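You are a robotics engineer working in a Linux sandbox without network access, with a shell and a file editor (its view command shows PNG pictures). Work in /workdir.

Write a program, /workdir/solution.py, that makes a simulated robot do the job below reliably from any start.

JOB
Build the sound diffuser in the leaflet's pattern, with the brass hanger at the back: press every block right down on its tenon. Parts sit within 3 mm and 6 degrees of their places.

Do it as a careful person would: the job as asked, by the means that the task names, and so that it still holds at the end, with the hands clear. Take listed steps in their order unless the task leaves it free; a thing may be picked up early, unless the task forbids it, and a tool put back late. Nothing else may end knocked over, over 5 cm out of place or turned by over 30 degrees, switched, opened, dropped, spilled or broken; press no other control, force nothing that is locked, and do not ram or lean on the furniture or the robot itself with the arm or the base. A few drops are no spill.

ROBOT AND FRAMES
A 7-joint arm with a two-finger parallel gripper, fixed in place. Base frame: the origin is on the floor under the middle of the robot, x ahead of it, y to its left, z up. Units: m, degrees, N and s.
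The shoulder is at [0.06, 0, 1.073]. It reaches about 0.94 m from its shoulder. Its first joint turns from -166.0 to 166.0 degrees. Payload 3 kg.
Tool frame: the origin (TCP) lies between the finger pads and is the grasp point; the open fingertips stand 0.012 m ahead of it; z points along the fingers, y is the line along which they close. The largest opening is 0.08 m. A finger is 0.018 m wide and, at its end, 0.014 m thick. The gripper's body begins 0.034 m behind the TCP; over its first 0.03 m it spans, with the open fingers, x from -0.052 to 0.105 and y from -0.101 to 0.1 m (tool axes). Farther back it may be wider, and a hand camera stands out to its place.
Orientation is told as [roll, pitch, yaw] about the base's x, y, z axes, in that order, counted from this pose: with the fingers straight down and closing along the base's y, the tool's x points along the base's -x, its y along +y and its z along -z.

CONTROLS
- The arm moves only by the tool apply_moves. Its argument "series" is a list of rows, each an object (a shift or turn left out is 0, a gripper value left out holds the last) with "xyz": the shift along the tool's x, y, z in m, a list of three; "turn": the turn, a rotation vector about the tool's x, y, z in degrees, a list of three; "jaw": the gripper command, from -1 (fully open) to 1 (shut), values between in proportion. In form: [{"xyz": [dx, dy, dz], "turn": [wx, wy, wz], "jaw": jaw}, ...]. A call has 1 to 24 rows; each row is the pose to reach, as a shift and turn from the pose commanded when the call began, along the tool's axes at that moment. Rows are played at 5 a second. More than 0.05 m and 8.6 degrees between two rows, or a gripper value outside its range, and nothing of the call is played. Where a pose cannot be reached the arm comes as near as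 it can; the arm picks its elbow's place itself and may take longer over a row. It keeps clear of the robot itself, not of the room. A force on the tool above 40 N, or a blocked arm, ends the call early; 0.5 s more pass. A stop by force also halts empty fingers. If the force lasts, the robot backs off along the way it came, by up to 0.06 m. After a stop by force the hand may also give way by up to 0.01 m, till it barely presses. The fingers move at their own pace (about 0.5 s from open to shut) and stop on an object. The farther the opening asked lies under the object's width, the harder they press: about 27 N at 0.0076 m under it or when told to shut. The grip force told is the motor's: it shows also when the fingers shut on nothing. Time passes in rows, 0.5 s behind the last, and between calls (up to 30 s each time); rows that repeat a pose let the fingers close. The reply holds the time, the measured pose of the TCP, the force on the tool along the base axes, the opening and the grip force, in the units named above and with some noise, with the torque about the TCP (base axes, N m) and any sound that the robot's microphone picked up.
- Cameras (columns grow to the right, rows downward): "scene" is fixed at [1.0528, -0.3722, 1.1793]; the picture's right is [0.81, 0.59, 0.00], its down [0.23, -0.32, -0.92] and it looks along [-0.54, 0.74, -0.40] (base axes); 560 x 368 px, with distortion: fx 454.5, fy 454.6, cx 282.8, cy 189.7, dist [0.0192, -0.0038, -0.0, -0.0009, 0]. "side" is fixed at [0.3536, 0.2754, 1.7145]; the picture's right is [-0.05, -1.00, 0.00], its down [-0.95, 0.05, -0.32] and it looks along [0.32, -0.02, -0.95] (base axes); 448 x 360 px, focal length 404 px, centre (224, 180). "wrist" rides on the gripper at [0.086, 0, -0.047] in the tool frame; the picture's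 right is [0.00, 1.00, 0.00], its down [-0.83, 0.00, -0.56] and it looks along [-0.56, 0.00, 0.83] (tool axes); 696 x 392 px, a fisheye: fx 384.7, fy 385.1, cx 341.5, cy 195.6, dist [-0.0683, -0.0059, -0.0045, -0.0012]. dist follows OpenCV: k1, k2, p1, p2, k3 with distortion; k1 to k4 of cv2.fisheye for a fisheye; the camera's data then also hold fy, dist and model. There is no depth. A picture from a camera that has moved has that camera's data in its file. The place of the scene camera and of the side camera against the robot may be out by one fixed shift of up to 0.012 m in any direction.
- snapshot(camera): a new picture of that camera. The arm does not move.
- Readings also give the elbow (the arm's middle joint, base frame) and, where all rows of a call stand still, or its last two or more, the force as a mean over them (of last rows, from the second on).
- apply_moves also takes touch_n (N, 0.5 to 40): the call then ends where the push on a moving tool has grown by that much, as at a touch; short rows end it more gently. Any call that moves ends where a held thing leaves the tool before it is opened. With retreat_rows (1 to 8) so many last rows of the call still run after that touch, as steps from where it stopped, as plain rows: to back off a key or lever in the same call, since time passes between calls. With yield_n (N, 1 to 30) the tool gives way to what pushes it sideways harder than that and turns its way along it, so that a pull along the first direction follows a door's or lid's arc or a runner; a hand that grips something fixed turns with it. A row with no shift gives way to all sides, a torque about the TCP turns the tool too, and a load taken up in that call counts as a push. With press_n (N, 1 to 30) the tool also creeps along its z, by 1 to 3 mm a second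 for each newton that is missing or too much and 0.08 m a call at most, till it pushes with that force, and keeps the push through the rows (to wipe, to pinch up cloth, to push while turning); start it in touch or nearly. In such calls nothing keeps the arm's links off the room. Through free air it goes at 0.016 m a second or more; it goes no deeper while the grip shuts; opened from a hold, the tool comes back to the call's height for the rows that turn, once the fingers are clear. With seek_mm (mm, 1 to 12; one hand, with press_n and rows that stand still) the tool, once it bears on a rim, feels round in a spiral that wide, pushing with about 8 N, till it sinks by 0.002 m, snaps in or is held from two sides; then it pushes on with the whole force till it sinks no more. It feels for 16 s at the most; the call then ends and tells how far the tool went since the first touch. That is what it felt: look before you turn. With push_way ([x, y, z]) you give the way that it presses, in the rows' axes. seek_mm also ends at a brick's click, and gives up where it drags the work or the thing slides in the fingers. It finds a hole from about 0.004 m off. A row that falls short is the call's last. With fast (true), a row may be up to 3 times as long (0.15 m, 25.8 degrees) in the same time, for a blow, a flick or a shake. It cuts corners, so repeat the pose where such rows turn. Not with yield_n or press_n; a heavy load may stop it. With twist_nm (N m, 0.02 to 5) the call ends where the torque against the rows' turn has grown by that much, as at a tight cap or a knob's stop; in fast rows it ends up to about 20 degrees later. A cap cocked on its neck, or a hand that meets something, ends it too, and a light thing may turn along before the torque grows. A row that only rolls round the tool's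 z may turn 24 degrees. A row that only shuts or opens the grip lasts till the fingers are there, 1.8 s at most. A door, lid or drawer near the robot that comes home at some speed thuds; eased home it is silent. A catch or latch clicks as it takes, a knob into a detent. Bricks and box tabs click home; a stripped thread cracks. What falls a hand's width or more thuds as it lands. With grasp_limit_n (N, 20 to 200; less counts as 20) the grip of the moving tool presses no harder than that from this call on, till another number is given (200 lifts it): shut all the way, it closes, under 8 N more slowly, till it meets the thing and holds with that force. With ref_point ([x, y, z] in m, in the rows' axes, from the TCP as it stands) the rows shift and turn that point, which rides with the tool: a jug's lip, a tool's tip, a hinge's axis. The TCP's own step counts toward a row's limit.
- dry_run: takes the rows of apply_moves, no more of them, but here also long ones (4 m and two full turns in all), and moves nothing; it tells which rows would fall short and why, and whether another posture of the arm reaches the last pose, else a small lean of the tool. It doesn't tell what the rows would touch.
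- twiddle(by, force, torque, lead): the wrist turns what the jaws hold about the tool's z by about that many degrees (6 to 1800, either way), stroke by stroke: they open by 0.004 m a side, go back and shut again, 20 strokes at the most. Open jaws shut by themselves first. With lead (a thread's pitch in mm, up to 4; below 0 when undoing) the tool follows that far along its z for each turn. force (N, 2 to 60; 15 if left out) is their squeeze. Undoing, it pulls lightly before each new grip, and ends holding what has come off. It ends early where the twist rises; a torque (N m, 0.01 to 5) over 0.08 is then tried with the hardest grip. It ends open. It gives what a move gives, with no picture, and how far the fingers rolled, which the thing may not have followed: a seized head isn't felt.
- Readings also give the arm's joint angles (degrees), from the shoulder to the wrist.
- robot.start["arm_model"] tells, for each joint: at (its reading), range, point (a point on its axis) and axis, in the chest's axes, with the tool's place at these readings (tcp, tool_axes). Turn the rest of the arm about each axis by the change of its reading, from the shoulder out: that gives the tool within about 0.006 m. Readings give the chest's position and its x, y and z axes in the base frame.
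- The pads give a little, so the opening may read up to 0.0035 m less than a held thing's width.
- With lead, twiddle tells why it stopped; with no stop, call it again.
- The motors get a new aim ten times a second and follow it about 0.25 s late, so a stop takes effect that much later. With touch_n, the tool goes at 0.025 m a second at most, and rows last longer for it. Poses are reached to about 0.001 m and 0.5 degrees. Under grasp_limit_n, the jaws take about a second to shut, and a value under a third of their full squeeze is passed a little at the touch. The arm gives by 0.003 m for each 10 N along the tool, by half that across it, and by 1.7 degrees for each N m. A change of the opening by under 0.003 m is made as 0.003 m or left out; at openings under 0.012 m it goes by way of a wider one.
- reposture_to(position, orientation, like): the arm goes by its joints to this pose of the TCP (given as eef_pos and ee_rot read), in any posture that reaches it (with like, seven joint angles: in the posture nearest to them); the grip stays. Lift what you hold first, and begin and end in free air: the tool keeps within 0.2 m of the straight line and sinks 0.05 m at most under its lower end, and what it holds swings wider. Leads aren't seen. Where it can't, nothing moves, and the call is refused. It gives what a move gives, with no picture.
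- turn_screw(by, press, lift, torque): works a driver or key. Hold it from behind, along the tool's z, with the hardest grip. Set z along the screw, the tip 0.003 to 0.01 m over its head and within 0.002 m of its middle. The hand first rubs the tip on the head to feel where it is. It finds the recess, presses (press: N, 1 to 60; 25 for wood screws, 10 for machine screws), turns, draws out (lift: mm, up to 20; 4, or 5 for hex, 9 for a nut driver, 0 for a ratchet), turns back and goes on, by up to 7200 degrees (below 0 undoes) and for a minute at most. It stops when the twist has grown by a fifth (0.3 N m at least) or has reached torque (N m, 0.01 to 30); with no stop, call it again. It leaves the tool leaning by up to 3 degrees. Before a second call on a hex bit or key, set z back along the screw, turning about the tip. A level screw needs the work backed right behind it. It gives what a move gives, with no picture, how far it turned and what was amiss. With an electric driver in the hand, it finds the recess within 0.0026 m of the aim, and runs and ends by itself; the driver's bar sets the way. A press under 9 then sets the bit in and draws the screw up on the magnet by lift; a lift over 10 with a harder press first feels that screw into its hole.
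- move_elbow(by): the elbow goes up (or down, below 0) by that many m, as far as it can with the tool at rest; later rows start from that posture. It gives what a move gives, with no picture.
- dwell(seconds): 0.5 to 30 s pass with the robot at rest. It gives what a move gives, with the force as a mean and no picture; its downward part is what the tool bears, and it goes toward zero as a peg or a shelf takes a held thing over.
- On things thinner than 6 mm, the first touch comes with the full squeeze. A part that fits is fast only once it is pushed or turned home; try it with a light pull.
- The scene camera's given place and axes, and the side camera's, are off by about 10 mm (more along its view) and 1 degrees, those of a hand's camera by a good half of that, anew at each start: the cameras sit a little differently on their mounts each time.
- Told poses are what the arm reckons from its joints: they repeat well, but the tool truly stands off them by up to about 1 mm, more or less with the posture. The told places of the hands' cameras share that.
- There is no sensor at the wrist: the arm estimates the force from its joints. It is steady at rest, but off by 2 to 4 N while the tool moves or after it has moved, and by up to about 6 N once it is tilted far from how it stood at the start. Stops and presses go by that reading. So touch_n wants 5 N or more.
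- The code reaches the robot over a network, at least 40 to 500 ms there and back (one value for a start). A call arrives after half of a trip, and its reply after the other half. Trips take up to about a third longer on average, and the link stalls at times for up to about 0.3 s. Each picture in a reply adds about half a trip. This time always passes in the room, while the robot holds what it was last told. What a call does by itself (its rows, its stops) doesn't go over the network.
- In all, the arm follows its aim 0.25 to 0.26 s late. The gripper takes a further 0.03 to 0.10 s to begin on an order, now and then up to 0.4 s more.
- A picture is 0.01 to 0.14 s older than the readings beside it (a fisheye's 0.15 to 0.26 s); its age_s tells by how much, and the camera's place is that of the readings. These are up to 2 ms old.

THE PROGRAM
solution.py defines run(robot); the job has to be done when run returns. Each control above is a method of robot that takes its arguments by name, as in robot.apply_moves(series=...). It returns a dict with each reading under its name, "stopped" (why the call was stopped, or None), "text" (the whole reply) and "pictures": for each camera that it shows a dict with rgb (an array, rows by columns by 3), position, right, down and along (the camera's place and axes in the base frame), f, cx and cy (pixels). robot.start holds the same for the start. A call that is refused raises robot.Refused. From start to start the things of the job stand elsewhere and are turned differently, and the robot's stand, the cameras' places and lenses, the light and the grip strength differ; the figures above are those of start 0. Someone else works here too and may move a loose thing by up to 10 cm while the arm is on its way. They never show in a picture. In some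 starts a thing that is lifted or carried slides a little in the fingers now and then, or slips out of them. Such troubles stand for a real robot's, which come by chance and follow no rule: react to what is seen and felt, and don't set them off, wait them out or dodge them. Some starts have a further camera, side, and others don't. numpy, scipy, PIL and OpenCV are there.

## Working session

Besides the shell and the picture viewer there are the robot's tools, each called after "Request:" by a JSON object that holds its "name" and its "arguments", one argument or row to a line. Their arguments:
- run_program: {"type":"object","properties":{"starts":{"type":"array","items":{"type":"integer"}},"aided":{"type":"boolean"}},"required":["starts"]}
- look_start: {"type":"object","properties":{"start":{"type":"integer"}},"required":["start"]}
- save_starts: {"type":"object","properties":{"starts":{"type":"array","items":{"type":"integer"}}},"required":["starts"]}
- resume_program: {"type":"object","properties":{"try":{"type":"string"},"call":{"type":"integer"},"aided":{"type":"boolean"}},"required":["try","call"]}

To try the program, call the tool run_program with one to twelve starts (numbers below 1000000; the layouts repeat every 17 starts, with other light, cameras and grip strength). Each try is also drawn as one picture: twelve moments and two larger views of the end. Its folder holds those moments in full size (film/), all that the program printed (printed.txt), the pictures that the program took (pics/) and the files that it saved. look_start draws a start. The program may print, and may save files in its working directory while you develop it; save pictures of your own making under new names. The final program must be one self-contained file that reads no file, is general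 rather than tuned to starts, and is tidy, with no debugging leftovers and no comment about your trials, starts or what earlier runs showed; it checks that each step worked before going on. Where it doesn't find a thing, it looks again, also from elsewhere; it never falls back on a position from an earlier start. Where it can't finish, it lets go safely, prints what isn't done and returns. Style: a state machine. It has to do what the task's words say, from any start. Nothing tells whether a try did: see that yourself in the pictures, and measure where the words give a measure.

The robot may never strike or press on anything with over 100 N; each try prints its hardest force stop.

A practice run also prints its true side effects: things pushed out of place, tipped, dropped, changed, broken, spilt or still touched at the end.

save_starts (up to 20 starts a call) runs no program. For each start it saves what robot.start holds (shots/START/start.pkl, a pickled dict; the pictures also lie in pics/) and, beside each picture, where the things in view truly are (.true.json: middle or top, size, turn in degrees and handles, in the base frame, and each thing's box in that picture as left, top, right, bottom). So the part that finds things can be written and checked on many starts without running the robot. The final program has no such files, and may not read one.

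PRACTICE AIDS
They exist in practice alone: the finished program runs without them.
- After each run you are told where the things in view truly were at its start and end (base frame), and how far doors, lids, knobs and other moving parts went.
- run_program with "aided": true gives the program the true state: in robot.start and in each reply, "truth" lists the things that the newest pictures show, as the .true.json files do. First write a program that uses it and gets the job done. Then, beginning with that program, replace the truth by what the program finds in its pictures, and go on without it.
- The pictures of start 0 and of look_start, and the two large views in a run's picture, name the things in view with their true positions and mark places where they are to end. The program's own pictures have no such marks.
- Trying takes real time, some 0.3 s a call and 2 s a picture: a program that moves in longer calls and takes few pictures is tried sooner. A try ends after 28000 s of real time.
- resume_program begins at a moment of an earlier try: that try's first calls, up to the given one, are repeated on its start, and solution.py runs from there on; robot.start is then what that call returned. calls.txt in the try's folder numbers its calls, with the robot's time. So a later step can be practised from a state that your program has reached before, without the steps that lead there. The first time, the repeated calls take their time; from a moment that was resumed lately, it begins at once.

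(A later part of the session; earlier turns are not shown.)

```bash
cd /workdir && cat p4.py p5.py
```

```text
# ---------------------------------------------------------------------------------------------
# The blocks
# ---------------------------------------------------------------------------------------------

def outline_of(others, count=9):
    """Gives the edges_of function for a block among other boxes."""
    def edges_of(block, view):
        points, directions, outline = box_edges(block, view, count, BEVEL)
        seen = view.sees(points, others, 0.001)
        return points[seen], directions[seen], np.where(outline, 1.0, 0.6)[seen]
    return edges_of


def facing_points(box, view, count=4):
    """Points spread over the box's faces that look towards the view."""
    eye = box.to_local(view.eye.origin)
    spots = lattice(*[np.linspace(-0.75, 0.75, count)] * 2)
    faces = [np.insert(spots, k, np.sign(eye[k]), 1) for k in range(3)
             if abs(eye[k]) - box.half[k] > 0.2 * np.linalg.norm(eye)]
    return box.to_world(np.vstack(faces + [np.empty((0, 3))]) * box.half)


def colour_share(block, views, others):
    """The share of the block's visible face points that show its colour, and how many are visible."""
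    met = total = 0
    for view in views:
        points = facing_points(block, view)
        points = points[view.sees(points, others, 0.002)]
        met += looks_like(view.tints(points), block.colour).sum()
        total += len(points)
    return met / max(total, 1), total


def evidence(block, views, others):
    """How well the pictures bear a block out, from 0 to 1."""
    edges, count = support(block, outline_of(others), views)
    return edges * colour_share(block, views, others)[0] ** 2 * count / (count + 6)


def level_picture(views, points, others):
    """What the views agree on at a level grid of points: each colour's share, and directed edges."""
    count = np.full(points.shape[:2], 0.7, np.float32)
    shares = {colour: np.zeros_like(count) for colour in HEIGHTS}
    edges = np.zeros(count.shape, np.complex64)
    for view in views:
        seen = cv2.erode(np.uint8(view.sees(points, others, 0.001)), None) > 0
        rgb = view.sample(view.project(points))
        tints = tint(rgb[seen]) - view.camera.cast
        for colour, share in shares.items():
            share[seen] += looks_like(tints, colour)
        slope = (cv2.Sobel(rgb, -1, 1, 0) + 1j * cv2.Sobel(rgb, -1, 0, 1)) / (4 * rgb.mean(-1, keepdims=True) + 100)
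        doubled = (slope ** 2).mean(-1)
        edges += seen * doubled / (np.abs(doubled) + 0.1 ** 2)
        count += seen
    return {colour: share / count for colour, share in shares.items()}, edges / count


def propose_blocks(views, base, region, floors, colours, others):
    """Rough poses, the likeliest first, of blocks that rest level on floors of these heights."""
    cell = 0.003
    us, vs = (np.arange(low, high, cell) for low, high in region)
    offsets = np.arange(-21, 22) * cell
    lying = turn([0, 90, 0])
    pictures, found = {}, []
    for floor, colour, rest in itertools.product(floors, colours, (np.eye(3), lying)):
        half = np.abs(rest @ Block.of(colour, np.zeros(3), rest).half)
        level = round(floor + 2 * half[2] - base.origin[2], 3)
        points = plan_points(base, us, vs, level)
        if level not in pictures:
            pictures[level] = level_picture(views, points, others)
        shares, edges = pictures[level]
        headings = np.arange(0, 180 if rest is lying else 90, 7.5)
        scores = []
        for heading in headings:
            c, s = towards(heading)[:2]
            out = np.abs([c * offsets + s * offsets[:, None], c * offsets[:, None] - s * offsets]) - half[:2, None, None]
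            sides = np.float32(np.exp(-(out / cell) ** 2) * (out[::-1] < -cell))
            inside = np.float32(out.max(0) < -cell)
            across = np.real(edges * np.exp(-2j * np.radians(heading))).astype(np.float32)
            first, second = (cv2.filter2D(np.maximum(sign * across, 0), -1, side / side.sum())
                             for sign, side in zip((1, -1), sides))
            scores.append(np.sqrt(np.abs(first * second)) * cv2.filter2D(shares[colour], -1, inside / inside.sum()))
        best, choice = np.max(scores, 0), np.argmax(scores, 0)
        for index in zip(*np.nonzero((best == cv2.dilate(best, np.ones((9, 9)))) & (best > 0.08))):
            axes = base.axes @ turn(UP * headings[choice[index]]) @ rest
            found.append((best[index], Block.of(colour, points[index] - UP * half[2], axes)))
    return sorted(found, key=lambda entry: -entry[0])


def settle(block, views, others, shift=0.004, angle=5.0):
    """Fits a block to the views in all six ways."""
    return fit(block, outline_of(others), views, freedom_of(shift, shift, shift, angle, angle, angle))


def find_blocks(views, base, region, floors, known, fixtures):
    """The blocks that the views show besides the known ones, up to the kit's number of each colour."""
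    found = []

    def lacking(colour):
        return sum(block.colour == colour for block in known + found) < GRID

    def is_new(block):
        return lacking(block.colour) and gaps([block], known + found + fixtures).min() > -0.006

    for needed in (0.55, 0.45, 0.35):
        colours = list(filter(lacking, HEIGHTS))
        others = known + found + fixtures
        proposals = propose_blocks(views, base, region, floors, colours, others)
        candidates = []
        for colour in colours:
            for block in [block for _, block in proposals if block.colour == colour and is_new(block)][:8]:
                block = settle(block, views, others)
                candidates.append((evidence(block, views, others), block))
        for score, block in sorted(candidates, key=lambda entry: -entry[0]):
            if score > needed and is_new(block):
                found.append(block)
    for block in found:
        others = [other for other in known + found + fixtures if other is not block]
        rivals = [block.axes] + [np.roll(block.axes, k, 1) for k in (1, 2) if block.colour == "teal"]
        rivals = [settle(replace(block, axes=axes), views, others, 0.005, 3.0) for axes in rivals]
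        block.move_to(max(rivals, key=lambda rival: evidence(rival, views, others)))
    return found


def mortise_mark(block, end, views, others):
    """How much darker than its rim an end face is in the middle; None if no view shows it well."""
    spots = lattice(*[np.linspace(-0.016, 0.016, 17)] * 2)
    points = block.to_world(np.c_[spots, np.full(len(spots), end * block.half[2])])
    facing = [(unit(view.eye.origin - points.mean(0)) @ block.axes[:, 2] * end, view) for view in views]
    facing = [(cosine, view) for cosine, view in facing
              if cosine > 0.45 and np.linalg.norm(view.eye.origin - points[0]) < 0.6 * cosine
              and view.sees(points, others, 0.001).all()]
    if not facing:
        return None
    lightness = max(facing, key=lambda entry: entry[0])[1].tints(points)[:, 2]
    terms = np.c_[np.ones(len(spots)), spots]
    ring = np.abs(spots).max(1)
    rim, middle = ring > MORTISE_WIDTH / 2 + 0.002, ring < MORTISE_WIDTH / 2
    trend = terms @ np.linalg.lstsq(terms[rim], lightness[rim], rcond=None)[0]
    return np.percentile((trend - lightness)[middle], 85)


def read_ends(block, views, others):
    """Finds out, if the views show it, which end has the mortise. Tells whether the block was turned round."""
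    marks = {end: mortise_mark(block, end, views, others) for end in (-1, 1)}
    tops = {-end if mark > 0.18 else end for end, mark in marks.items() if mark is not None and not 0.12 < mark <= 0.18}
    if block.ends_known or len(tops) != 1:
        return False
    block.ends_known = True
    if tops == {-1}:
        block.axes = block.axes @ turn([180, 0, 0])
    return tops == {-1}


def fit_in_hand(held, view, others):
    """Where the held block sits in the tool frame, given where it last sat; None if it isn't seen there."""
    def refitted(slide_x, slide_z, pitch):
        block = held.carried_by(view.tool @ Pose(np.array([slide_x, 0, slide_z]), turn([0, pitch, 0])))
        freedom = freedom_of(0.004, 0.001, 0.005, 0.7, 6.0, 0.7, view.tool.axes, block.origin - view.tool.origin)
        block = fit(block, outline_of(others, 16), [view], freedom)
        share, count = support(block, outline_of(others, 16), [view])
        return share * count / (count + 10) - 5 * np.hypot(slide_x, slide_z) - abs(pitch) / 400, block

    score, block = refitted(0, 0, 0)
    if score < 0.6:
        starts = lattice((0, -0.007, 0.007), (0, -0.007, 0.007, 0.014), (0, -10, 10, -20, 20, -32, 32))
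        score, block = max((refitted(*start) for start in starts), key=lambda entry: entry[0])
    return block.carried_by(view.tool.inverse()) if score > 0.3 else None


# ---------------------------------------------------------------------------------------------
# The leaflet and the bench
# ---------------------------------------------------------------------------------------------

def mean_picture(views, points, others):
    """The median tint that the views show at a grid of points; nan where fewer than two see it."""
    tints = np.array([np.where(view.sees(points, others, 0.004)[..., None], view.tints(points), np.nan)
                      for view in views])
    count = np.isfinite(tints[..., :1]).sum(0)
    middle = np.take_along_axis(np.sort(tints, 0), (count // 2)[None], 0)[0]
    return np.where(count >= 2, middle, np.nan)


def print_detail(view):
    """The picture's light and dark marks where they lie on paper, and 0 elsewhere."""
    tints = tint(view.image) - view.camera.cast
    pixels = lattice(*map(np.arange, view.size[::-1]))[:, ::-1]
    clear = view.sees(view.eye.origin + view.rays(pixels), view.hand, 0.006).reshape(tints.shape[:2])
    paper = cv2.morphologyEx(np.uint8(looks_like(tints, "paper")), cv2.MORPH_OPEN, np.ones((5, 5)))
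    paper = cv2.morphologyEx(paper, cv2.MORPH_CLOSE, np.ones((75, 75))) * clear
    fine, coarse = (cv2.GaussianBlur(tints[..., 2], (0, 0), blur) for blur in (2.5, 10))
    return np.float32((fine - coarse) * paper)


def find_leaflet(views, base):
    """The leaflet with its stand, as a box whose y runs up the card and whose z faces the reader, or None.

    The card lies in that plane behind the base on which the views' prints agree.
    """
    details = sorted(((view, print_detail(view)) for view in views), key=lambda entry: -np.abs(entry[1]).sum())[:5]

    def plane(x):
        return base @ Pose(np.array([0, x[0] / 1000, -BASE_THICKNESS - MAT_THICKNESS]),
                           turn(UP * x[1]) @ turn([x[2], 0, 0]))

    def discord(x, step):
        points = plan_points(plane(x), np.arange(-0.3, 0.3, step), np.arange(0.005, 0.18, step))
        marks = np.array([view.sample(view.project(points), detail) for view, detail in details])
        energy = (marks ** 2).sum(0)
        return (energy - marks.sum(0) ** 2).sum() / ((energy * ((marks != 0).sum(0) - 1)).sum() + 0.001 / step ** 2)

    rough = min(lattice(range(120, 300, 7), range(-20, 21, 4), range(40, 81, 8)), key=lambda x: discord(x, 0.013))
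    fine = minimize(discord, rough, (0.005,), "Nelder-Mead",
                    options={"initial_simplex": rough + 4 * np.eye(4, 3), "xatol": 0.1})
    if fine.fun > -0.6:
        return None
    card, xs = plane(fine.x), np.arange(-0.5, 0.5, 0.004)
    paper = looks_like(mean_picture(views, plan_points(card, xs, np.arange(0.004, 0.1, 0.004)), []), "paper")
    xs = xs[paper.mean(0) > 0.5]
    if len(xs) < 2:
        return None
    return box_between((xs[0] - 0.005, -0.01, -0.15), (xs[-1] + 0.005, 0.75 * np.ptp(xs), 0.003), card)


def read_pattern(views, leaflet, others):
    """The colour of each cell in the leaflet's square picture of the finished diffuser, or None."""
    step = 0.0015
    half_x, half_y, half_z = leaflet.half
    tints = mean_picture(views, plan_points(leaflet, np.arange(-half_x, half_x, step),
                                            np.arange(half_y, -half_y, -step), half_z - 0.003), others)
    paper = looks_like(tints, "paper")
    coloured = np.uint8(np.isfinite(tints[..., 0]) & ~paper)
    solid = cv2.morphologyEx(cv2.morphologyEx(coloured, cv2.MORPH_OPEN, np.ones((3, 3))), cv2.MORPH_CLOSE, np.ones((3, 3)))
    solid = cv2.morphologyEx(solid, cv2.MORPH_OPEN, np.ones((17, 17)))
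    for left, top, width, height, area in cv2.connectedComponentsWithStats(solid)[2][1:]:
        if area < 0.9 * width * height or abs(width - height) > 0.12 * width:
            continue
        pattern = {}
        for cell in itertools.product(range(GRID), repeat=2):
            middle = [top, left] + (0.5 + (np.array(cell) - (GRID - 1) / 2) * PITCH / BASE_WIDTH) * [height, width]
            row, column = middle.astype(int)
            patch = tints[row - 2:row + 3, column - 2:column + 3]
            pattern.update({cell: colour for colour in HEIGHTS if looks_like(patch, colour).mean() > 0.7})
        tab_on_top = coloured[top - 3, left + width // 2 - 3:left + width // 2 + 4].mean() > 0.5
        if tab_on_top and all(list(pattern.values()).count(colour) == GRID for colour in HEIGHTS):
            return pattern
    return None


class Ground:
    """The mat, and the bare table around it, where a block can be put down."""
    CELL = 0.004

    def __init__(self, views, base, others):
        self.frame = base
        self.us, self.vs = (np.arange(low, high, self.CELL) for low, high in WORK_AREA)
        points = plan_points(base, self.us, self.vs, -BASE_THICKNESS)
        green = np.uint8(looks_like(mean_picture(views, points, others), "mat"))
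        green = cv2.morphologyEx(green, cv2.MORPH_OPEN, np.ones((3, 3))) > 0
        middle, size, heading = cv2.minAreaRect(np.float32(points[green][:, :2]))
        self.mat_top = points[0, 0, 2]
        self.table_top = self.mat_top - MAT_THICKNESS
        self.mat = Box(np.r_[middle, self.table_top], turn(UP * heading), np.r_[np.array(size) / 2, MAT_THICKNESS])
        self.table = Box(np.r_[middle, self.table_top - 0.05], base.axes, np.array([1.0, 1.0, 0.05]))
        tints = mean_picture(views, points - UP * MAT_THICKNESS, others)
        bare = looks_like(tints, "cream")
        bare &= tints[..., 2] > np.median(tints[bare][:, 2]) - 0.22
        firm = cv2.morphologyEx(np.uint8(bare | self.mat.contains(points, 0.012)), cv2.MORPH_CLOSE, np.ones((3, 3)))
        self.to_edge = cv2.distanceTransform(np.pad(firm, 1), cv2.DIST_L2, 3)[1:-1, 1:-1] * self.CELL

    def edge_distance(self, points):
        """How far the points lie inside the firm and bare ground."""
        u, v, _ = self.frame.to_local(points).T
        return self.to_edge[np.searchsorted(self.vs[:-1], v), np.searchsorted(self.us[:-1], u)]

    def rest(self, block):
        """The level block set down at its place, or None where it wouldn't stand firm."""
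        corners = block.corners()
        if self.edge_distance(corners).min() < 0.016:
            return None
        block = block.raised(self.mat_top + block.rise() - block.origin[2])
        if (np.abs(self.mat.to_local(corners))[:, :2] < self.mat.half[:2] - 0.002).all():
            return block
        block = block.raised(-MAT_THICKNESS)
        return block if gaps([block], [self.mat])[0, 0] > 0.007 else None
```

```bash
cd /workdir && cat p6.py
```

```text
# ---------------------------------------------------------------------------------------------
# Planning
# ---------------------------------------------------------------------------------------------

class Purpose(Enum):
    MOUNT = auto()    # onto a tenon
    PREPARE = auto()  # to where, or into the pose in which, it can be taken on from
    PARK = auto()     # out of the hand's way


@dataclass(eq=False)
class Move:
    """One trip of a block in the hand."""
    block: Block
    tool: Pose              # where the tool grips it
    width: float            # between the pads
    up: np.ndarray          # the direction in the tool frame that is to point up at the end
    purpose: Purpose
    cost: float
    keep_clear: tuple = ()  # boxes that the block must not be put into
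    setbacks: int = 0

    @property
    def opening(self):
        return self.width + 0.012

    def held(self):
        return self.block.carried_by(self.tool.inverse())


def moves_of(block):
    """All ways to take up a resting block, as moves that only carry it, and as those that get it on."""
    level = block.moved(rotation=block.lean())
    vertical = np.argmax(np.abs(level.axes[2]))
    depth = min(0.011, level.half[vertical] - 0.006)
    carrying, useful = [], []
    for along, side, pitch in itertools.product({0, 1, 2} - {vertical}, (-1, 1), GRIP_PITCHES):
        across = 3 - along - vertical
        forward, reach, width = level.axes[:, along] * side, level.half[along], 2 * level.half[across]
        if width > 0.06:
            continue
        axes = tool_axes(heading_of(forward), pitch)

        def grip(offset, depth, up, purpose, cost):
            tool = Pose(level.origin + UP * (level.half[vertical] - depth) + forward * offset, axes)
            return Move(block, block @ level.inverse() @ tool, width, up @ axes, purpose, cost + 0.5 * (across == 2))

        for offset in (0, reach - 0.02, 0.02 - reach) if reach > 0.025 else (0,):
            move = grip(offset, depth, UP, Purpose.PREPARE, abs(pitch) / 100 + 8 * abs(offset))
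            if abs(pitch) < 15 or gaps(body_boxes(move.tool), [block]).min() > 0:
                carrying.append(move)
        if block.upright() and abs(pitch) < 15:
            useful.append(grip(0, 0.007, UP, Purpose.MOUNT, abs(pitch) / 40))
        leaning = np.sign(pitch) * forward
        if abs(pitch) > 20 and leaning @ level.axes[:, 2] > level.axes[2, 2] + 0.5:
            move = grip(np.sign(pitch) * (reach - 0.011), depth, leaning, Purpose.PREPARE, abs(abs(pitch) - 45) / 60)
            hand = np.vstack([box.corners() for box in body_boxes(move.tool)])
            if (block.to_local(hand) @ (leaning @ level.axes)).min() > 0.005 - reach:
                useful.append(move)
    return carrying, useful


class Bench:
    """What is known about the work, and the moves that this allows."""
    LEAST_GAP = 0.003
    RISE = UP * 0.15

    def __init__(self, chain, base):
        self.chain = chain
        self.base = base
        self.leaflet = box_between((-0.5, 0.22, -0.03), (0.5, 0.5, 0.28), base)
        self.stand = box_between(chain.shoulder - [0.2, 0.2, 1.0], chain.shoulder + [0.2, 0.2, 0])
        self.ground = None
        self.pattern = {}
        self.mounted = []
        self.loose = []
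        self.chance = np.random.default_rng(0)  # varies the grip on a block that gave trouble

    # What stands where

    def seated(self, cell, base=None):
        """The block of a cell where it belongs."""
        pose = cell_pose(base or self.base, cell).raised(HEIGHTS[self.pattern[cell]] / 2)
        return Block.of(self.pattern[cell], pose.origin, pose.axes)

    def assembly(self, base=None):
        return [base_box(base or self.base)] + [self.seated(cell, base) for cell in self.mounted]

    def tenons(self):
        half = TENON_WIDTH / 2
        return [box_between((-half, -half, 0), (half, half, TENON_HEIGHT), cell_pose(self.base, cell))
                for cell in self.pattern if cell not in self.mounted]

    def fixtures(self):
        return [self.leaflet, self.stand] + self.assembly() + ([self.ground.mat, self.ground.table] if self.ground else [])

    def ceiling(self):
        """The space that a block might take up unbeknown."""
        (left, right), (front, back) = WORK_AREA
        return box_between((left, front, -0.05), (right, back, max(HEIGHTS.values()) - BASE_THICKNESS), self.base)

    def others(self, block):
        return [other for other in self.loose if other is not block]

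    def due_cells(self):
        """The free cells of the leaflet's current step."""
        for colour in HEIGHTS:
            cells = [cell for cell in self.pattern if self.pattern[cell] == colour and cell not in self.mounted]
            if cells:
                return cells
        return []

    def lacking(self):
        """The colours of which not all blocks are accounted for."""
        colours = [block.colour for block in self.loose] + [self.pattern[cell] for cell in self.mounted]
        return [colour for colour in HEIGHTS if colours.count(colour) < GRID]

    def refit_base(self, views, others):
        """Follows the base, which has some play in its stops."""
        def edges_of(base, view):
            boxes = self.assembly(base)
            found = [rim_edges(base, view, boxes[1:] + others)]
            for block in boxes[1:]:
                points, directions, _ = box_edges(block, view, 7, BEVEL)
                seen = view.sees(points, boxes + others, -0.0005) & (points[:, 2] > block.origin[2])
                found.append((points[seen], directions[seen], np.full(seen.sum(), 0.6)))
            return tuple(np.concatenate(part) for part in zip(*found))

        self.base = fit(self.base, edges_of, views, freedom_of(0.003, 0.003, yaw=1.2))
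        return support(self.base, edges_of, views)[0]

    # Where the hand can go

    def arm_boxes(self, tool, opening):
        """The hand and the forearm at a pose; None unless the arm reaches it, and comes from above."""
        joints = self.chain.posture(tool)
        if joints is None or self.chain.solve(tool.raised(0.1), joints, True) is None:
            return None
        return hand_boxes(tool, opening) + [self.chain.forearm(joints)]

    def obstruction(self, tool, opening, fixed, loose, load=(), least_gap=LEAST_GAP):
        """The loose blocks in the arm's way down to a pose, and a cost; None if moving them won't do."""
        if gaps(hand_boxes(tool, opening), fixed, self.RISE).min() < least_gap:
            return None
        boxes = self.arm_boxes(tool, opening)
        if boxes is None or gaps(boxes[-1:], fixed, self.RISE).min() < least_gap:
            return None
        room = gaps(boxes + list(load), loose, self.RISE).min(0) if loose else np.zeros(0)
        blockers = [block for block, gap in zip(loose, room) if gap < least_gap]
        least = np.r_[room[room >= least_gap], gaps(boxes, fixed, self.RISE).min()].min()
        return blockers, 1.1 * len(blockers) + 0.4 * max(0.0, 1 - least / 0.008)

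    def is_clear(self, tool, opening, obstacles, least_gap=LEAST_GAP):
        return self.obstruction(tool, opening, obstacles, [], (), least_gap) is not None

    def turning(self, tool, heading):
        """A small cost for turning the hand to a pose from a heading, and for twisting the wrist."""
        own = self.chain.split(tool)[0]
        return (abs(own - heading) + abs(own - self.chain.bearing(tool.origin))) / 2000

    def options(self, moves, heading):
        """The moves that only loose blocks obstruct, as (cost, move, those blocks), the cheapest first."""
        fixed, found = self.fixtures() + self.tenons(), []
        for move in moves:
            verdict = self.obstruction(move.tool, move.opening, fixed, self.others(move.block))
            if verdict:
                cost = move.cost + verdict[1] + self.turning(move.tool, heading)
                cost += move.block.setbacks * self.chance.uniform(0.2, 0.6)
                found.append((cost, move, verdict[0]))
        return sorted(found, key=lambda entry: entry[0])

    def mountings(self, held, heading, loose, least_gap=LEAST_GAP):
        """The ways to mount a block held thus, as (cost, cell, seated block, blocks in the way)."""
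        fixed, found = self.fixtures(), []
        for cell, quarter in itertools.product(self.due_cells(), (0, 90, 180, 270)):
            seated = self.seated(cell).moved(rotation=UP * quarter)
            tool = seated @ held.inverse()
            verdict = self.obstruction(tool, RELEASE_OPENING, fixed, loose, [seated], least_gap)
            if verdict:
                found.append((verdict[1] + self.turning(tool, heading), cell, seated, verdict[0]))
        return sorted(found, key=lambda entry: entry[0])

    def spots(self, block, others):
        """Places to put a block down, the roomiest first."""
        points = plan_points(self.base, *(np.arange(low, high, 0.01) for low, high in WORK_AREA)).reshape(-1, 3)
        radius, edge = self.chain.distance(points), self.ground.edge_distance(points)
        room = np.abs(self.base.to_local(points))[:, :2].max(1) - 1.5 * PITCH
        for other in others:
            local = other.to_local(np.c_[points[:, :2], np.full(len(points), other.origin[2])])
            room = np.minimum(room, np.linalg.norm(np.maximum(np.abs(local) - other.half, 0), axis=1) + BLOCK_WIDTH / 2)
        off_rim = np.abs((np.abs(self.ground.mat.to_local(points)) - self.ground.mat.half)[:, :2].max(1))
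        merit = (np.minimum(room, 0.15) + 0.5 * np.minimum(edge, 0.06) - 0.6 * np.maximum(np.abs(radius - 0.58) - 0.12, 0)
                 - 0.04 * np.linalg.norm(points - block.origin, axis=1))
        merit[(edge < 0.043) | (off_rim < 0.031) | (room < 0.06) | (np.abs(radius - 0.58) > 0.2)] = -np.inf
        while merit.max() > -np.inf:
            best = points[merit.argmax()]
            merit[np.linalg.norm(points - best, axis=1) < 0.025] = -np.inf
            yield best

    def can_get_on(self, block, solid):
        """Whether the next step with a block could be taken at once."""
        return any(self.is_clear(move.tool, move.opening, solid) for move in moves_of(block)[1])

    def hemmed_in(self, block):
        """Whether the blocks that are mounted before this one would keep the hand from it."""
        solid = self.fixtures() + [self.seated(cell) for cell, colour in self.pattern.items()
                                   if HEIGHTS[colour] <= HEIGHTS[block.colour]]
        return not any(self.is_clear(move.tool, move.opening, solid) for move in moves_of(block)[0])

    def resting_place(self, move, held, least_gap=LEAST_GAP):
        """The block where a move can put it down, or None."""
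        others = self.others(move.block)
        solid = self.fixtures() + self.tenons() + others
        standing = [self.leaflet] + self.assembly() + others + list(move.keep_clear)
        turned = held.carried_by(move.tool).moved(rotation=swing(move.tool.axes @ move.up, UP))
        level = turned.moved(rotation=turned.lean())
        square = heading_of(self.base.axes[:, 0]) - heading_of(level.axes[:, np.argmin(np.abs(level.axes[2]))])
        turns = sorted(wrap(square + np.arange(0, 360, 30)), key=abs)
        spots = list(itertools.islice(self.spots(move.block, others), 60))
        for margin, spot, angle in itertools.chain(itertools.product([0.008], spots[:15], turns),
                                                   itertools.product([0.0], spots, turns)):
            block = self.ground.rest(level.moved(spot - level.origin, UP * angle))
            if block is None or gaps([block], standing, self.RISE).min() < 0.015:
                continue
            tool = block @ held.inverse()
            if (gaps(body_boxes(tool), solid, self.RISE).min() > margin
                    and self.is_clear(tool, move.opening, solid, least_gap)
                    and (move.purpose is Purpose.PARK or self.can_get_on(block, solid)) and not self.hemmed_in(block)):
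                return block
        return None

    def clear_above(self, tool, boxes_at, obstacles):
        """The lowest pose straight above tool at which the boxes keep well clear of the obstacles."""
        while gaps(boxes_at(tool), obstacles).min() < 0.02:
            tool = tool.raised(0.01)
        return tool

    def route(self, start, end, joints, boxes_at, obstacles):
        """The waypoints of the lowest clear way up, across and down, or None."""
        middle = self.chain.shoulder + 0.55 * unit(((start.origin + end.origin) / 2 - self.chain.shoulder) * [1, 1, 0])
        lowest = max(self.clear_above(pose, boxes_at, obstacles).origin[2] for pose in (start, end))
        detours = [[], [Pose(middle, tool_axes(self.chain.split(end)[0]))],
                   [Pose(middle, tool_axes(self.chain.split(pose)[0])) for pose in (start, end)]]
        for detour, level in itertools.product(detours, lowest + np.arange(0, 0.2, 0.02)):
            across = [pose.raised(level - pose.origin[2]) for pose in [start] + detour + [end]]
            if (all(gaps(boxes_at(pose), obstacles).min() > 0.016 for pose in self.chain.through(across, 0.025))
                    and self.chain.can_follow(self.chain.through([start] + across + [end]), joints)):
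                return across + [end]
        return None

    def viewpoint(self, target, heading, slant, distance, clear_of=()):
        """A pose from which the camera looks at target about as asked, past the given boxes; or None."""
        obstacles = self.fixtures() + [self.ceiling()]
        changes = lattice((0, 8, 16, -8, -16), (0, -0.04, 0.04), (0, 15, -15, 30, -30))
        for more_slant, farther, turned in sorted(changes, key=lambda change: np.abs(change / [8, 0.04, 15]).sum()):
            axes = tool_axes(heading + turned, CAMERA_SLANT - 7 - slant - more_slant)
            back = turn(UP * (heading + turned)) @ turn([0, -slant - more_slant, 0]) @ UP * (distance + farther)
            tool = Pose(target + back - axes @ CAMERA_PLACE, axes)
            sight = [Box(target + 0.03 * unit(back), np.eye(3), np.full(3, 0.014))]
            if (self.is_clear(tool.raised(-0.02), MAX_OPENING, obstacles)
                    and (not clear_of or gaps(sight, clear_of, back).min() > 0)):
                return tool
        return None

    # What to do next

    def next_move(self, heading):
        """A move that brings the leaflet's current step on, or None."""
        move = self.clear_away([block for block in self.loose if self.hemmed_in(block)], (), heading, 2)
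        if move:
            return move
        due = self.seated(self.due_cells()[0])
        held = min(moves_of(due)[1], key=lambda move: move.cost).held()
        for _, _, seated, blockers in self.mountings(held, heading, self.loose):
            if not blockers:
                break
            move = self.clear_away(blockers, (seated, *hand_boxes(seated @ held.inverse(), MAX_OPENING)), heading, 1)
            if move:
                return move
        moves = []
        for block in self.loose:
            if block.colour == due.colour:
                carrying, useful = moves_of(block)
                extra = 0 if block.upright() else 1
                moves += [replace(move, cost=move.cost + extra + 1) for move in carrying]
                if block.ends_known or block.upright():
                    moves += [replace(move, cost=move.cost + extra) for move in useful]
        return self.first_possible(moves, heading, 2)

    def clear_away(self, blockers, keep_clear, heading, depth):
        moves = [replace(move, purpose=Purpose.PARK, keep_clear=keep_clear)
                 for block in blockers for move in moves_of(block)[0]]
        return self.first_possible(moves, heading, depth)

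    def first_possible(self, moves, heading, depth):
        """The cheapest of the moves that can be made, or else a move that clears the way for one."""
        for _, move, blockers in self.options(moves, heading)[:4 + 6 * depth]:
            if blockers:
                way = move.keep_clear + tuple(self.arm_boxes(move.tool, move.opening))
                move = depth and self.clear_away(blockers, way, heading, depth - 1)
            elif move.purpose is Purpose.MOUNT:
                ways = self.mountings(move.held(), heading, self.others(move.block))
                move = any(not blockers for *_, blockers in ways) and move
            else:
                move = self.resting_place(move, move.held()) and move
            if move:
                return move
        return None
```

```bash
cd /workdir && cat p7.py
```

```text
# ---------------------------------------------------------------------------------------------
# The state machine
# ---------------------------------------------------------------------------------------------

# Views of the work: the spot to the right of and behind the base's middle, the camera's heading
# against the way to the back, its slant off the vertical, and its distance.
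SURVEY_VIEWS = [(0, 0, -75, 22, 0.27), (0.26, 0, -60, 25, 0.30), (0.28, -0.03, 0, 5, 0.30), (0.26, 0, 75, 25, 0.30),
                (0, 0, 110, 10, 0.27), (0, 0, 0, 40, 0.30), (0, 0.2, 0, 48, 0.36), (0, 0, 0, 8, 0.25),
                (-0.26, 0, -70, 22, 0.30), (-0.28, -0.03, 0, 10, 0.32), (-0.26, 0, 70, 25, 0.30)]


class State(Enum):
    FIND_BASE = auto()
    SURVEY = auto()
    SEARCH = auto()
    PLAN = auto()
    INSPECT = auto()
    APPROACH = auto()
    GRASP = auto()
    CARRY = auto()
    SET_DOWN = auto()
    INSERT = auto()
    PRESS = auto()
    CHECK = auto()
    GIVE_UP = auto()
    DONE = auto()


class Builder:
    """Each state is the method of its name, which gives the next state."""
    MAX_SETBACKS, MAX_GRASPS = 30, 80
    GUARD = 8.0

    def __init__(self, robot):
        self.robot = robot
        self.arm = Arm(robot)
        self.chain = self.arm.chain
        self.camera = Camera()
        self.bench = None
        self.move = None       # the move under way
        self.held = None       # its block, in the tool frame, while it is in the hand
        self.target = None     # where that block is to go
        self.cell = None
        self.doubts = []       # places where things weren't as expected
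        self.inspected = []
        self.just_searched = False
        self.setbacks = self.grasps = 0
        self.reason = ""

    def run(self, state=State.FIND_BASE):
        while state is not State.DONE:
            if self.setbacks > self.MAX_SETBACKS or self.grasps > self.MAX_GRASPS:
                state = self.fail("too many setbacks")
            try:
                state = getattr(self, state.name.lower())()
            except self.robot.Refused as refusal:
                state = State.DONE if state is State.GIVE_UP else self.fail(f"a call was refused: {refusal}")

    # Helpers

    def fail(self, reason):
        self.reason = reason
        return State.GIVE_UP

    def setback(self, *places):
        """Notes that a step went wrong, and goes on to look at the places concerned."""
        self.setbacks += 1
        self.doubts += places
        if self.move:
            self.move.setbacks += 1
            self.move.block.setbacks += 1
        if self.held and self.holding():
            return State.CARRY
        self.held = None
        return State.SEARCH

    def holding(self):
        return abs(self.arm.opening - self.move.width + 0.001) < 0.004

    def heading(self):
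        return self.chain.split(self.arm.aim)[0]

    def boxes_at(self, tool):
        if self.held:
            return hand_boxes(tool, self.move.width) + [self.held.carried_by(tool)]
        return hand_boxes(tool, MAX_OPENING)

    def obstacles(self):
        bench = self.bench
        return bench.fixtures() + bench.tenons() + bench.loose + ([] if self.held else [bench.ceiling()])

    def above(self, tool):
        return self.bench.clear_above(tool, self.boxes_at, self.obstacles())

    def travel(self, *ends):
        """Takes the hand and what it holds to the first of the poses that has a clear way. Tells whether it did."""
        routes = (self.bench.route(self.arm.aim, end, self.arm.joints, self.boxes_at, self.obstacles()) for end in ends)
        route = next(filter(None, routes), None)
        if route is None or not self.arm.go(*route):
            return False
        self.arm.raise_elbow()
        return True

    def look(self):
        return View(self.arm.picture(), self.camera, self.arm.pose, self.arm.opening)

    def look_from(self, requests):
        """Pictures for the (target, heading, slant, distance) that the arm can get to, with open fingers."""
        self.arm.go(self.above(self.arm.aim))
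        self.arm.set_jaws(MAX_OPENING)
        poses = [self.bench.viewpoint(*request) for request in requests]
        return [self.look() for pose in poses if pose and self.travel(pose)]

    def look_all_over(self, attempt):
        """The survey's pictures, from other places at each attempt."""
        base, back = self.bench.base, heading_of(self.bench.base.axes[:, 1])
        wider, turned = ((1.0, 0), (1.4, 30), (0.6, -30))[attempt]
        return self.look_from([(base.to_world([u * wider, v, 0]), back + heading + turned, slant, distance + 0.02 * attempt)
                               for u, v, heading, slant, distance in SURVEY_VIEWS])

    def take_stock(self, views):
        """Keeps the loose blocks that the views bear out or don't show, and looks for the rest."""
        bench = self.bench
        for block in list(bench.loose):
            others = bench.assembly() + bench.others(block)
            if colour_share(block, views, others)[1] >= 20:
                settled = settle(block, views, others)
                before, after = evidence(block, views, others), evidence(settled, views, others)
                if max(before, after) < 0.42:
                    bench.loose.remove(block)
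                elif after > before + 0.1:
                    block.move_to(settled)
        tops = sorted({TENON_HEIGHT} | {HEIGHTS[bench.pattern[cell]] for cell in bench.mounted})
        for region, floors in ((WORK_AREA, [-BASE_THICKNESS - 0.002]), ([(-0.16, 0.16)] * 2, tops)):
            bench.loose += find_blocks(views, bench.base, region, bench.base.origin[2] + np.array(floors),
                                       bench.assembly()[1:] + bench.loose, [base_box(bench.base), bench.leaflet])
        for block in bench.loose:
            read_ends(block, views, bench.assembly() + bench.others(block))

    def measure_held(self, view):
        others = self.bench.assembly() + self.bench.loose
        held = fit_in_hand(self.held, view, others)
        if held:
            block = held.carried_by(view.tool)
            read_ends(block, [view], others)
            self.held = block.carried_by(view.tool.inverse())
        return held is not None

    def let_go(self, opening):
        """Opens the fingers, and gives the block where it was left."""
        block = self.held.carried_by(self.arm.pose)
        self.arm.set_jaws(opening)
        self.held = None
        return block

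    # States

    def find_base(self):
        scene = self.robot.start["pictures"]["scene"]
        hint = scene["position"] + scene["along"] * (BENCH_HEIGHTS.mean() - scene["position"][2]) / scene["along"][2]
        for radius, aside in itertools.product((0.5, 0.4, 0.6), (0, -20, 20, -45, 45)):
            bearing = self.chain.bearing(hint) + aside
            self.arm.go(Pose(self.chain.shoulder + towards(bearing) * radius, tool_axes(bearing, 8)))
            base = spot_base(self.look())
            if base:
                self.bench = Bench(self.chain, base)
                return State.SURVEY
        return self.fail("the base wasn't found")

    def survey(self):
        bench, views = self.bench, []
        for attempt in range(3):
            views += self.look_all_over(attempt)
            bench.base, miss = calibrate(self.camera, bench.base, views)
            leaflet = miss < 1.0 and find_leaflet(views, bench.base)
            if not leaflet:
                continue
            bench.leaflet = leaflet
            self.take_stock(views)
            bench.pattern = read_pattern(views, leaflet, bench.loose) or {}
            if bench.pattern:
                bench.ground = Ground(views, bench.base, bench.assembly() + bench.loose)
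                return State.SEARCH if bench.lacking() else State.PLAN
        return self.fail("the base couldn't be measured or the leaflet couldn't be read")

    def search(self):
        bench = self.bench
        places = []
        for place in self.doubts:
            if all(np.linalg.norm((place - other)[:2]) > 0.1 for other in places):
                places.append(np.r_[place[:2], bench.base.origin[2]])
        self.doubts, self.move, self.just_searched = [], None, True
        views = self.look_from([(place, self.chain.bearing(place) + turned, slant, 0.3)
                                for place in places for turned, slant in ((-70, 25), (0, 10), (0, 35), (80, 25))])
        for attempt in range(4):
            if views:
                self.take_stock(views)
            if attempt == 3 or views and not bench.lacking():
                return State.PLAN
            views += self.look_all_over(attempt)

    def plan(self):
        bench = self.bench
        if not bench.due_cells():
            return State.CHECK
        if self.block_to_inspect():
            return State.INSPECT
        self.move = bench.next_move(self.heading())
        if self.move:
            return State.APPROACH
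        if self.just_searched:
            return self.fail("no block of the next step can be found and taken up")
        return self.setback()

    def block_to_inspect(self):
        colour = self.bench.pattern[self.bench.due_cells()[0]]
        return next((block for block in self.bench.loose if block.colour == colour and not block.upright()
                     and not block.ends_known and block not in self.inspected), None)

    def inspect(self):
        """Looks at a lying block's ends for the mortise."""
        bench, block = self.bench, self.block_to_inspect()
        self.inspected.append(block)
        others = bench.assembly() + bench.others(block)
        ends = [(block.to_world(UP * end * block.half[2]), heading_of(-end * block.axes[:, 2])) for end in (-1, 1)]
        for face, heading in sorted(ends, key=lambda end: abs(wrap(end[1] - self.chain.bearing(block.origin)))):
            pose = not block.ends_known and bench.viewpoint(face, heading, 48, 0.28, others + [bench.leaflet])
            if pose and self.travel(pose):
                view = self.look()
                if evidence(block, [view], others) > 0.35:
                    read_ends(block, [view], others)
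        return State.PLAN

    def approach(self):
        """Goes over the block, and checks that it and its neighbours are where they were."""
        bench, move, block = self.bench, self.move, self.move.block
        poses = [self.above(move.tool.moved(-back * move.tool.axes[:, 2])) for back in (0.07, 0.03, 0)]
        if not self.travel(*sorted(poses, key=lambda pose: self.chain.posture(pose) is None)):
            return self.setback(block.origin)
        self.arm.set_jaws(MAX_OPENING)
        view = self.look()
        others = bench.assembly() + bench.others(block)
        seen = fit(block, outline_of(others, 14), [view], freedom_of(0.005, 0.005, yaw=6))
        if evidence(seen, [view], others) < (0.2 if self.just_searched else 0.35):
            return self.setback(block.origin)
        for other in [] if self.just_searched else bench.others(block):
            share, count = colour_share(other, [view], bench.assembly() + bench.others(other))
            if count >= 12 and share < 0.5:
                return self.setback(other.origin)
        self.just_searched = False
        move.tool = seen @ block.inverse() @ move.tool
        block.move_to(seen)
        if read_ends(block, [view], others):
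            return State.PLAN
        room = gaps(hand_boxes(move.tool, move.opening), bench.fixtures() + bench.others(block), bench.RISE).min()
        return State.GRASP if room > 0.001 else State.PLAN

    def grasp(self):
        move, arm = self.move, self.arm
        self.grasps += 1
        arm.set_jaws(move.opening)
        if not (self.travel(self.above(move.tool)) and arm.go(move.tool, touch_n=self.GUARD)):
            return self.setback(move.block.origin)
        arm.set_jaws(0.0)
        if not self.holding():
            arm.set_jaws(move.opening)
            return self.setback(move.block.origin)
        self.held = move.held().moved(-move.tool.to_local(arm.pose.origin) * [1, 0, 1])
        self.bench.loose.remove(move.block)
        return State.CARRY

    def carry(self):
        """Lifts the block, sees how it sits in the hand, and takes it to where it is to go."""
        bench, move = self.bench, self.move
        self.arm.go(self.above(self.arm.aim))
        if not self.holding():
            return self.setback(self.arm.pose.origin)
        seen = self.measure_held(self.look())
        self.cell = self.target = None
        if move.purpose is Purpose.MOUNT and seen and move.setbacks < 2:
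            ways = [way for way in bench.mountings(self.held, self.heading(), bench.loose, 0.001) if not way[3]]
            if ways:
                _, self.cell, self.target, _ = ways[0]
        for purpose, gap in itertools.product((move.purpose, Purpose.PARK), (bench.LEAST_GAP, 0.0)):
            self.target = self.target or bench.resting_place(replace(move, purpose=purpose), self.held, gap)
        self.target = self.target or move.block
        self.held.setbacks += self.target is move.block or move.purpose is Purpose.MOUNT and not self.cell
        if not self.travel(self.above(self.target @ self.held.inverse())) or not self.holding():
            return self.setback(self.arm.pose.origin)
        return State.INSERT if self.cell else State.SET_DOWN

    def set_down(self):
        arm = self.arm
        self.measure_held(self.look())
        goal = self.target @ self.held.inverse()
        arm.go(goal.raised(arm.aim.origin[2] - goal.origin[2]))
        if self.holding():
            arm.go(goal.raised(0.004), touch_n=self.GUARD) and arm.go(goal.raised(-0.002), step=0.002, touch_n=6)
        if not self.holding() or arm.miss(goal)[0] > 0.007:
            return self.setback(goal.origin)
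        block = self.let_go(self.move.opening)
        self.bench.loose.append(block.moved(UP * (self.target.origin[2] - block.origin[2]), block.lean()))
        arm.go(self.above(arm.aim))
        return State.PLAN

    def insert(self):
        """Lines the block up with its tenon and pushes it on."""
        bench, arm = self.bench, self.arm
        quarter = 90 * round(heading_of(self.target.axes[:, 0] @ bench.base.axes) / 90)
        for _ in range(3):
            view = self.look()
            if not self.measure_held(view):
                return self.setback(arm.pose.origin)
            bench.refit_base([view], bench.loose + [self.held.carried_by(view.tool)])
            self.target = bench.seated(self.cell).moved(rotation=UP * quarter)
            goal = self.target @ self.held.inverse()
            over = self.above(goal)
            shift, angle = np.linalg.norm((over.origin - arm.pose.origin)[:2]), arm.miss(over)[1]
            arm.go(over)
            if shift < 0.003 and angle < 2:
                break
        ready = goal.raised(TENON_HEIGHT + 0.004)
        if not (self.holding() and arm.go(ready, touch_n=self.GUARD)):
            return self.setback(goal.origin)
        arm.snaps = 0

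        def proud():
            return arm.pose.origin[2] - goal.origin[2]

        arm.go(goal, step=0.001, touch_n=12)
        if self.holding() and proud() > TENON_HEIGHT - 0.005:
            arm.play([arm.aim] * 3, press_n=14, seek_mm=4, push_way=(-UP @ arm.aim.axes).tolist())
        if not self.holding() or proud() > TENON_HEIGHT - 0.005:
            return self.setback(goal.origin)
        self.let_go(RELEASE_OPENING)
        return State.PRESS

    def press(self):
        """Presses the block home with the shut fingers."""
        arm = self.arm
        top = self.target.to_world(UP * self.target.half[2])
        touching = Pose(top + UP * FINGERTIP, tool_axes(self.heading(), self.chain.split(arm.aim)[1][1]))
        arm.go(arm.aim.raised(touching.origin[2] + 0.018 - arm.aim.origin[2]))
        arm.set_jaws(0.0)
        for force in (22, 30):
            arm.go(touching.raised(0.013))
            arm.go(touching.raised(-0.014), step=0.0012, touch_n=force)
            proud = arm.pose.origin[2] - touching.origin[2]
            if arm.snaps:
                break
        arm.go(self.above(touching))
        if abs(proud) > (0.005 if arm.snaps else 0.002):
            return self.setback(top)
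        self.bench.mounted.append(self.cell)
        self.move = None
        return State.PLAN

    def check(self):
        """Looks the diffuser over from above, which also leaves the hand clear of it."""
        bench = self.bench
        back = heading_of(bench.base.axes[:, 1])
        views = self.look_from([(bench.base.origin, back + turned, 3, 0.34) for turned in (-60, 60, 0)])
        bench.refit_base(views, [])
        boxes = bench.assembly()
        missing = [cell for cell, block in zip(bench.mounted, boxes[1:])
                   if colour_share(block, views, [box for box in boxes if box is not block])[0] < 0.5]
        if missing:
            bench.mounted = [cell for cell in bench.mounted if cell not in missing]
            return self.setback(bench.base.origin)
        print("The diffuser is built: all 16 blocks are pressed home.")
        return State.DONE

    def give_up(self):
        if self.held:
            goal = self.move.block @ self.held.inverse()
            self.travel(self.above(goal))
            self.arm.go(self.arm.aim.raised(goal.origin[2] - self.arm.aim.origin[2]), touch_n=self.GUARD)
            self.let_go(self.move.opening)
        if self.bench:
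            self.arm.go(self.above(self.arm.aim).raised(0.05))
        free = self.bench and [f"{colour} at row {row + 1}, column {column + 1}" for (row, column), colour
                               in self.bench.pattern.items() if (row, column) not in self.bench.mounted]
        print(f"Stopped, as {self.reason}. Not mounted: {'; '.join(free) if free else 'all blocks'}.")
        return State.DONE


def run(robot):
    Builder(robot).run()
```

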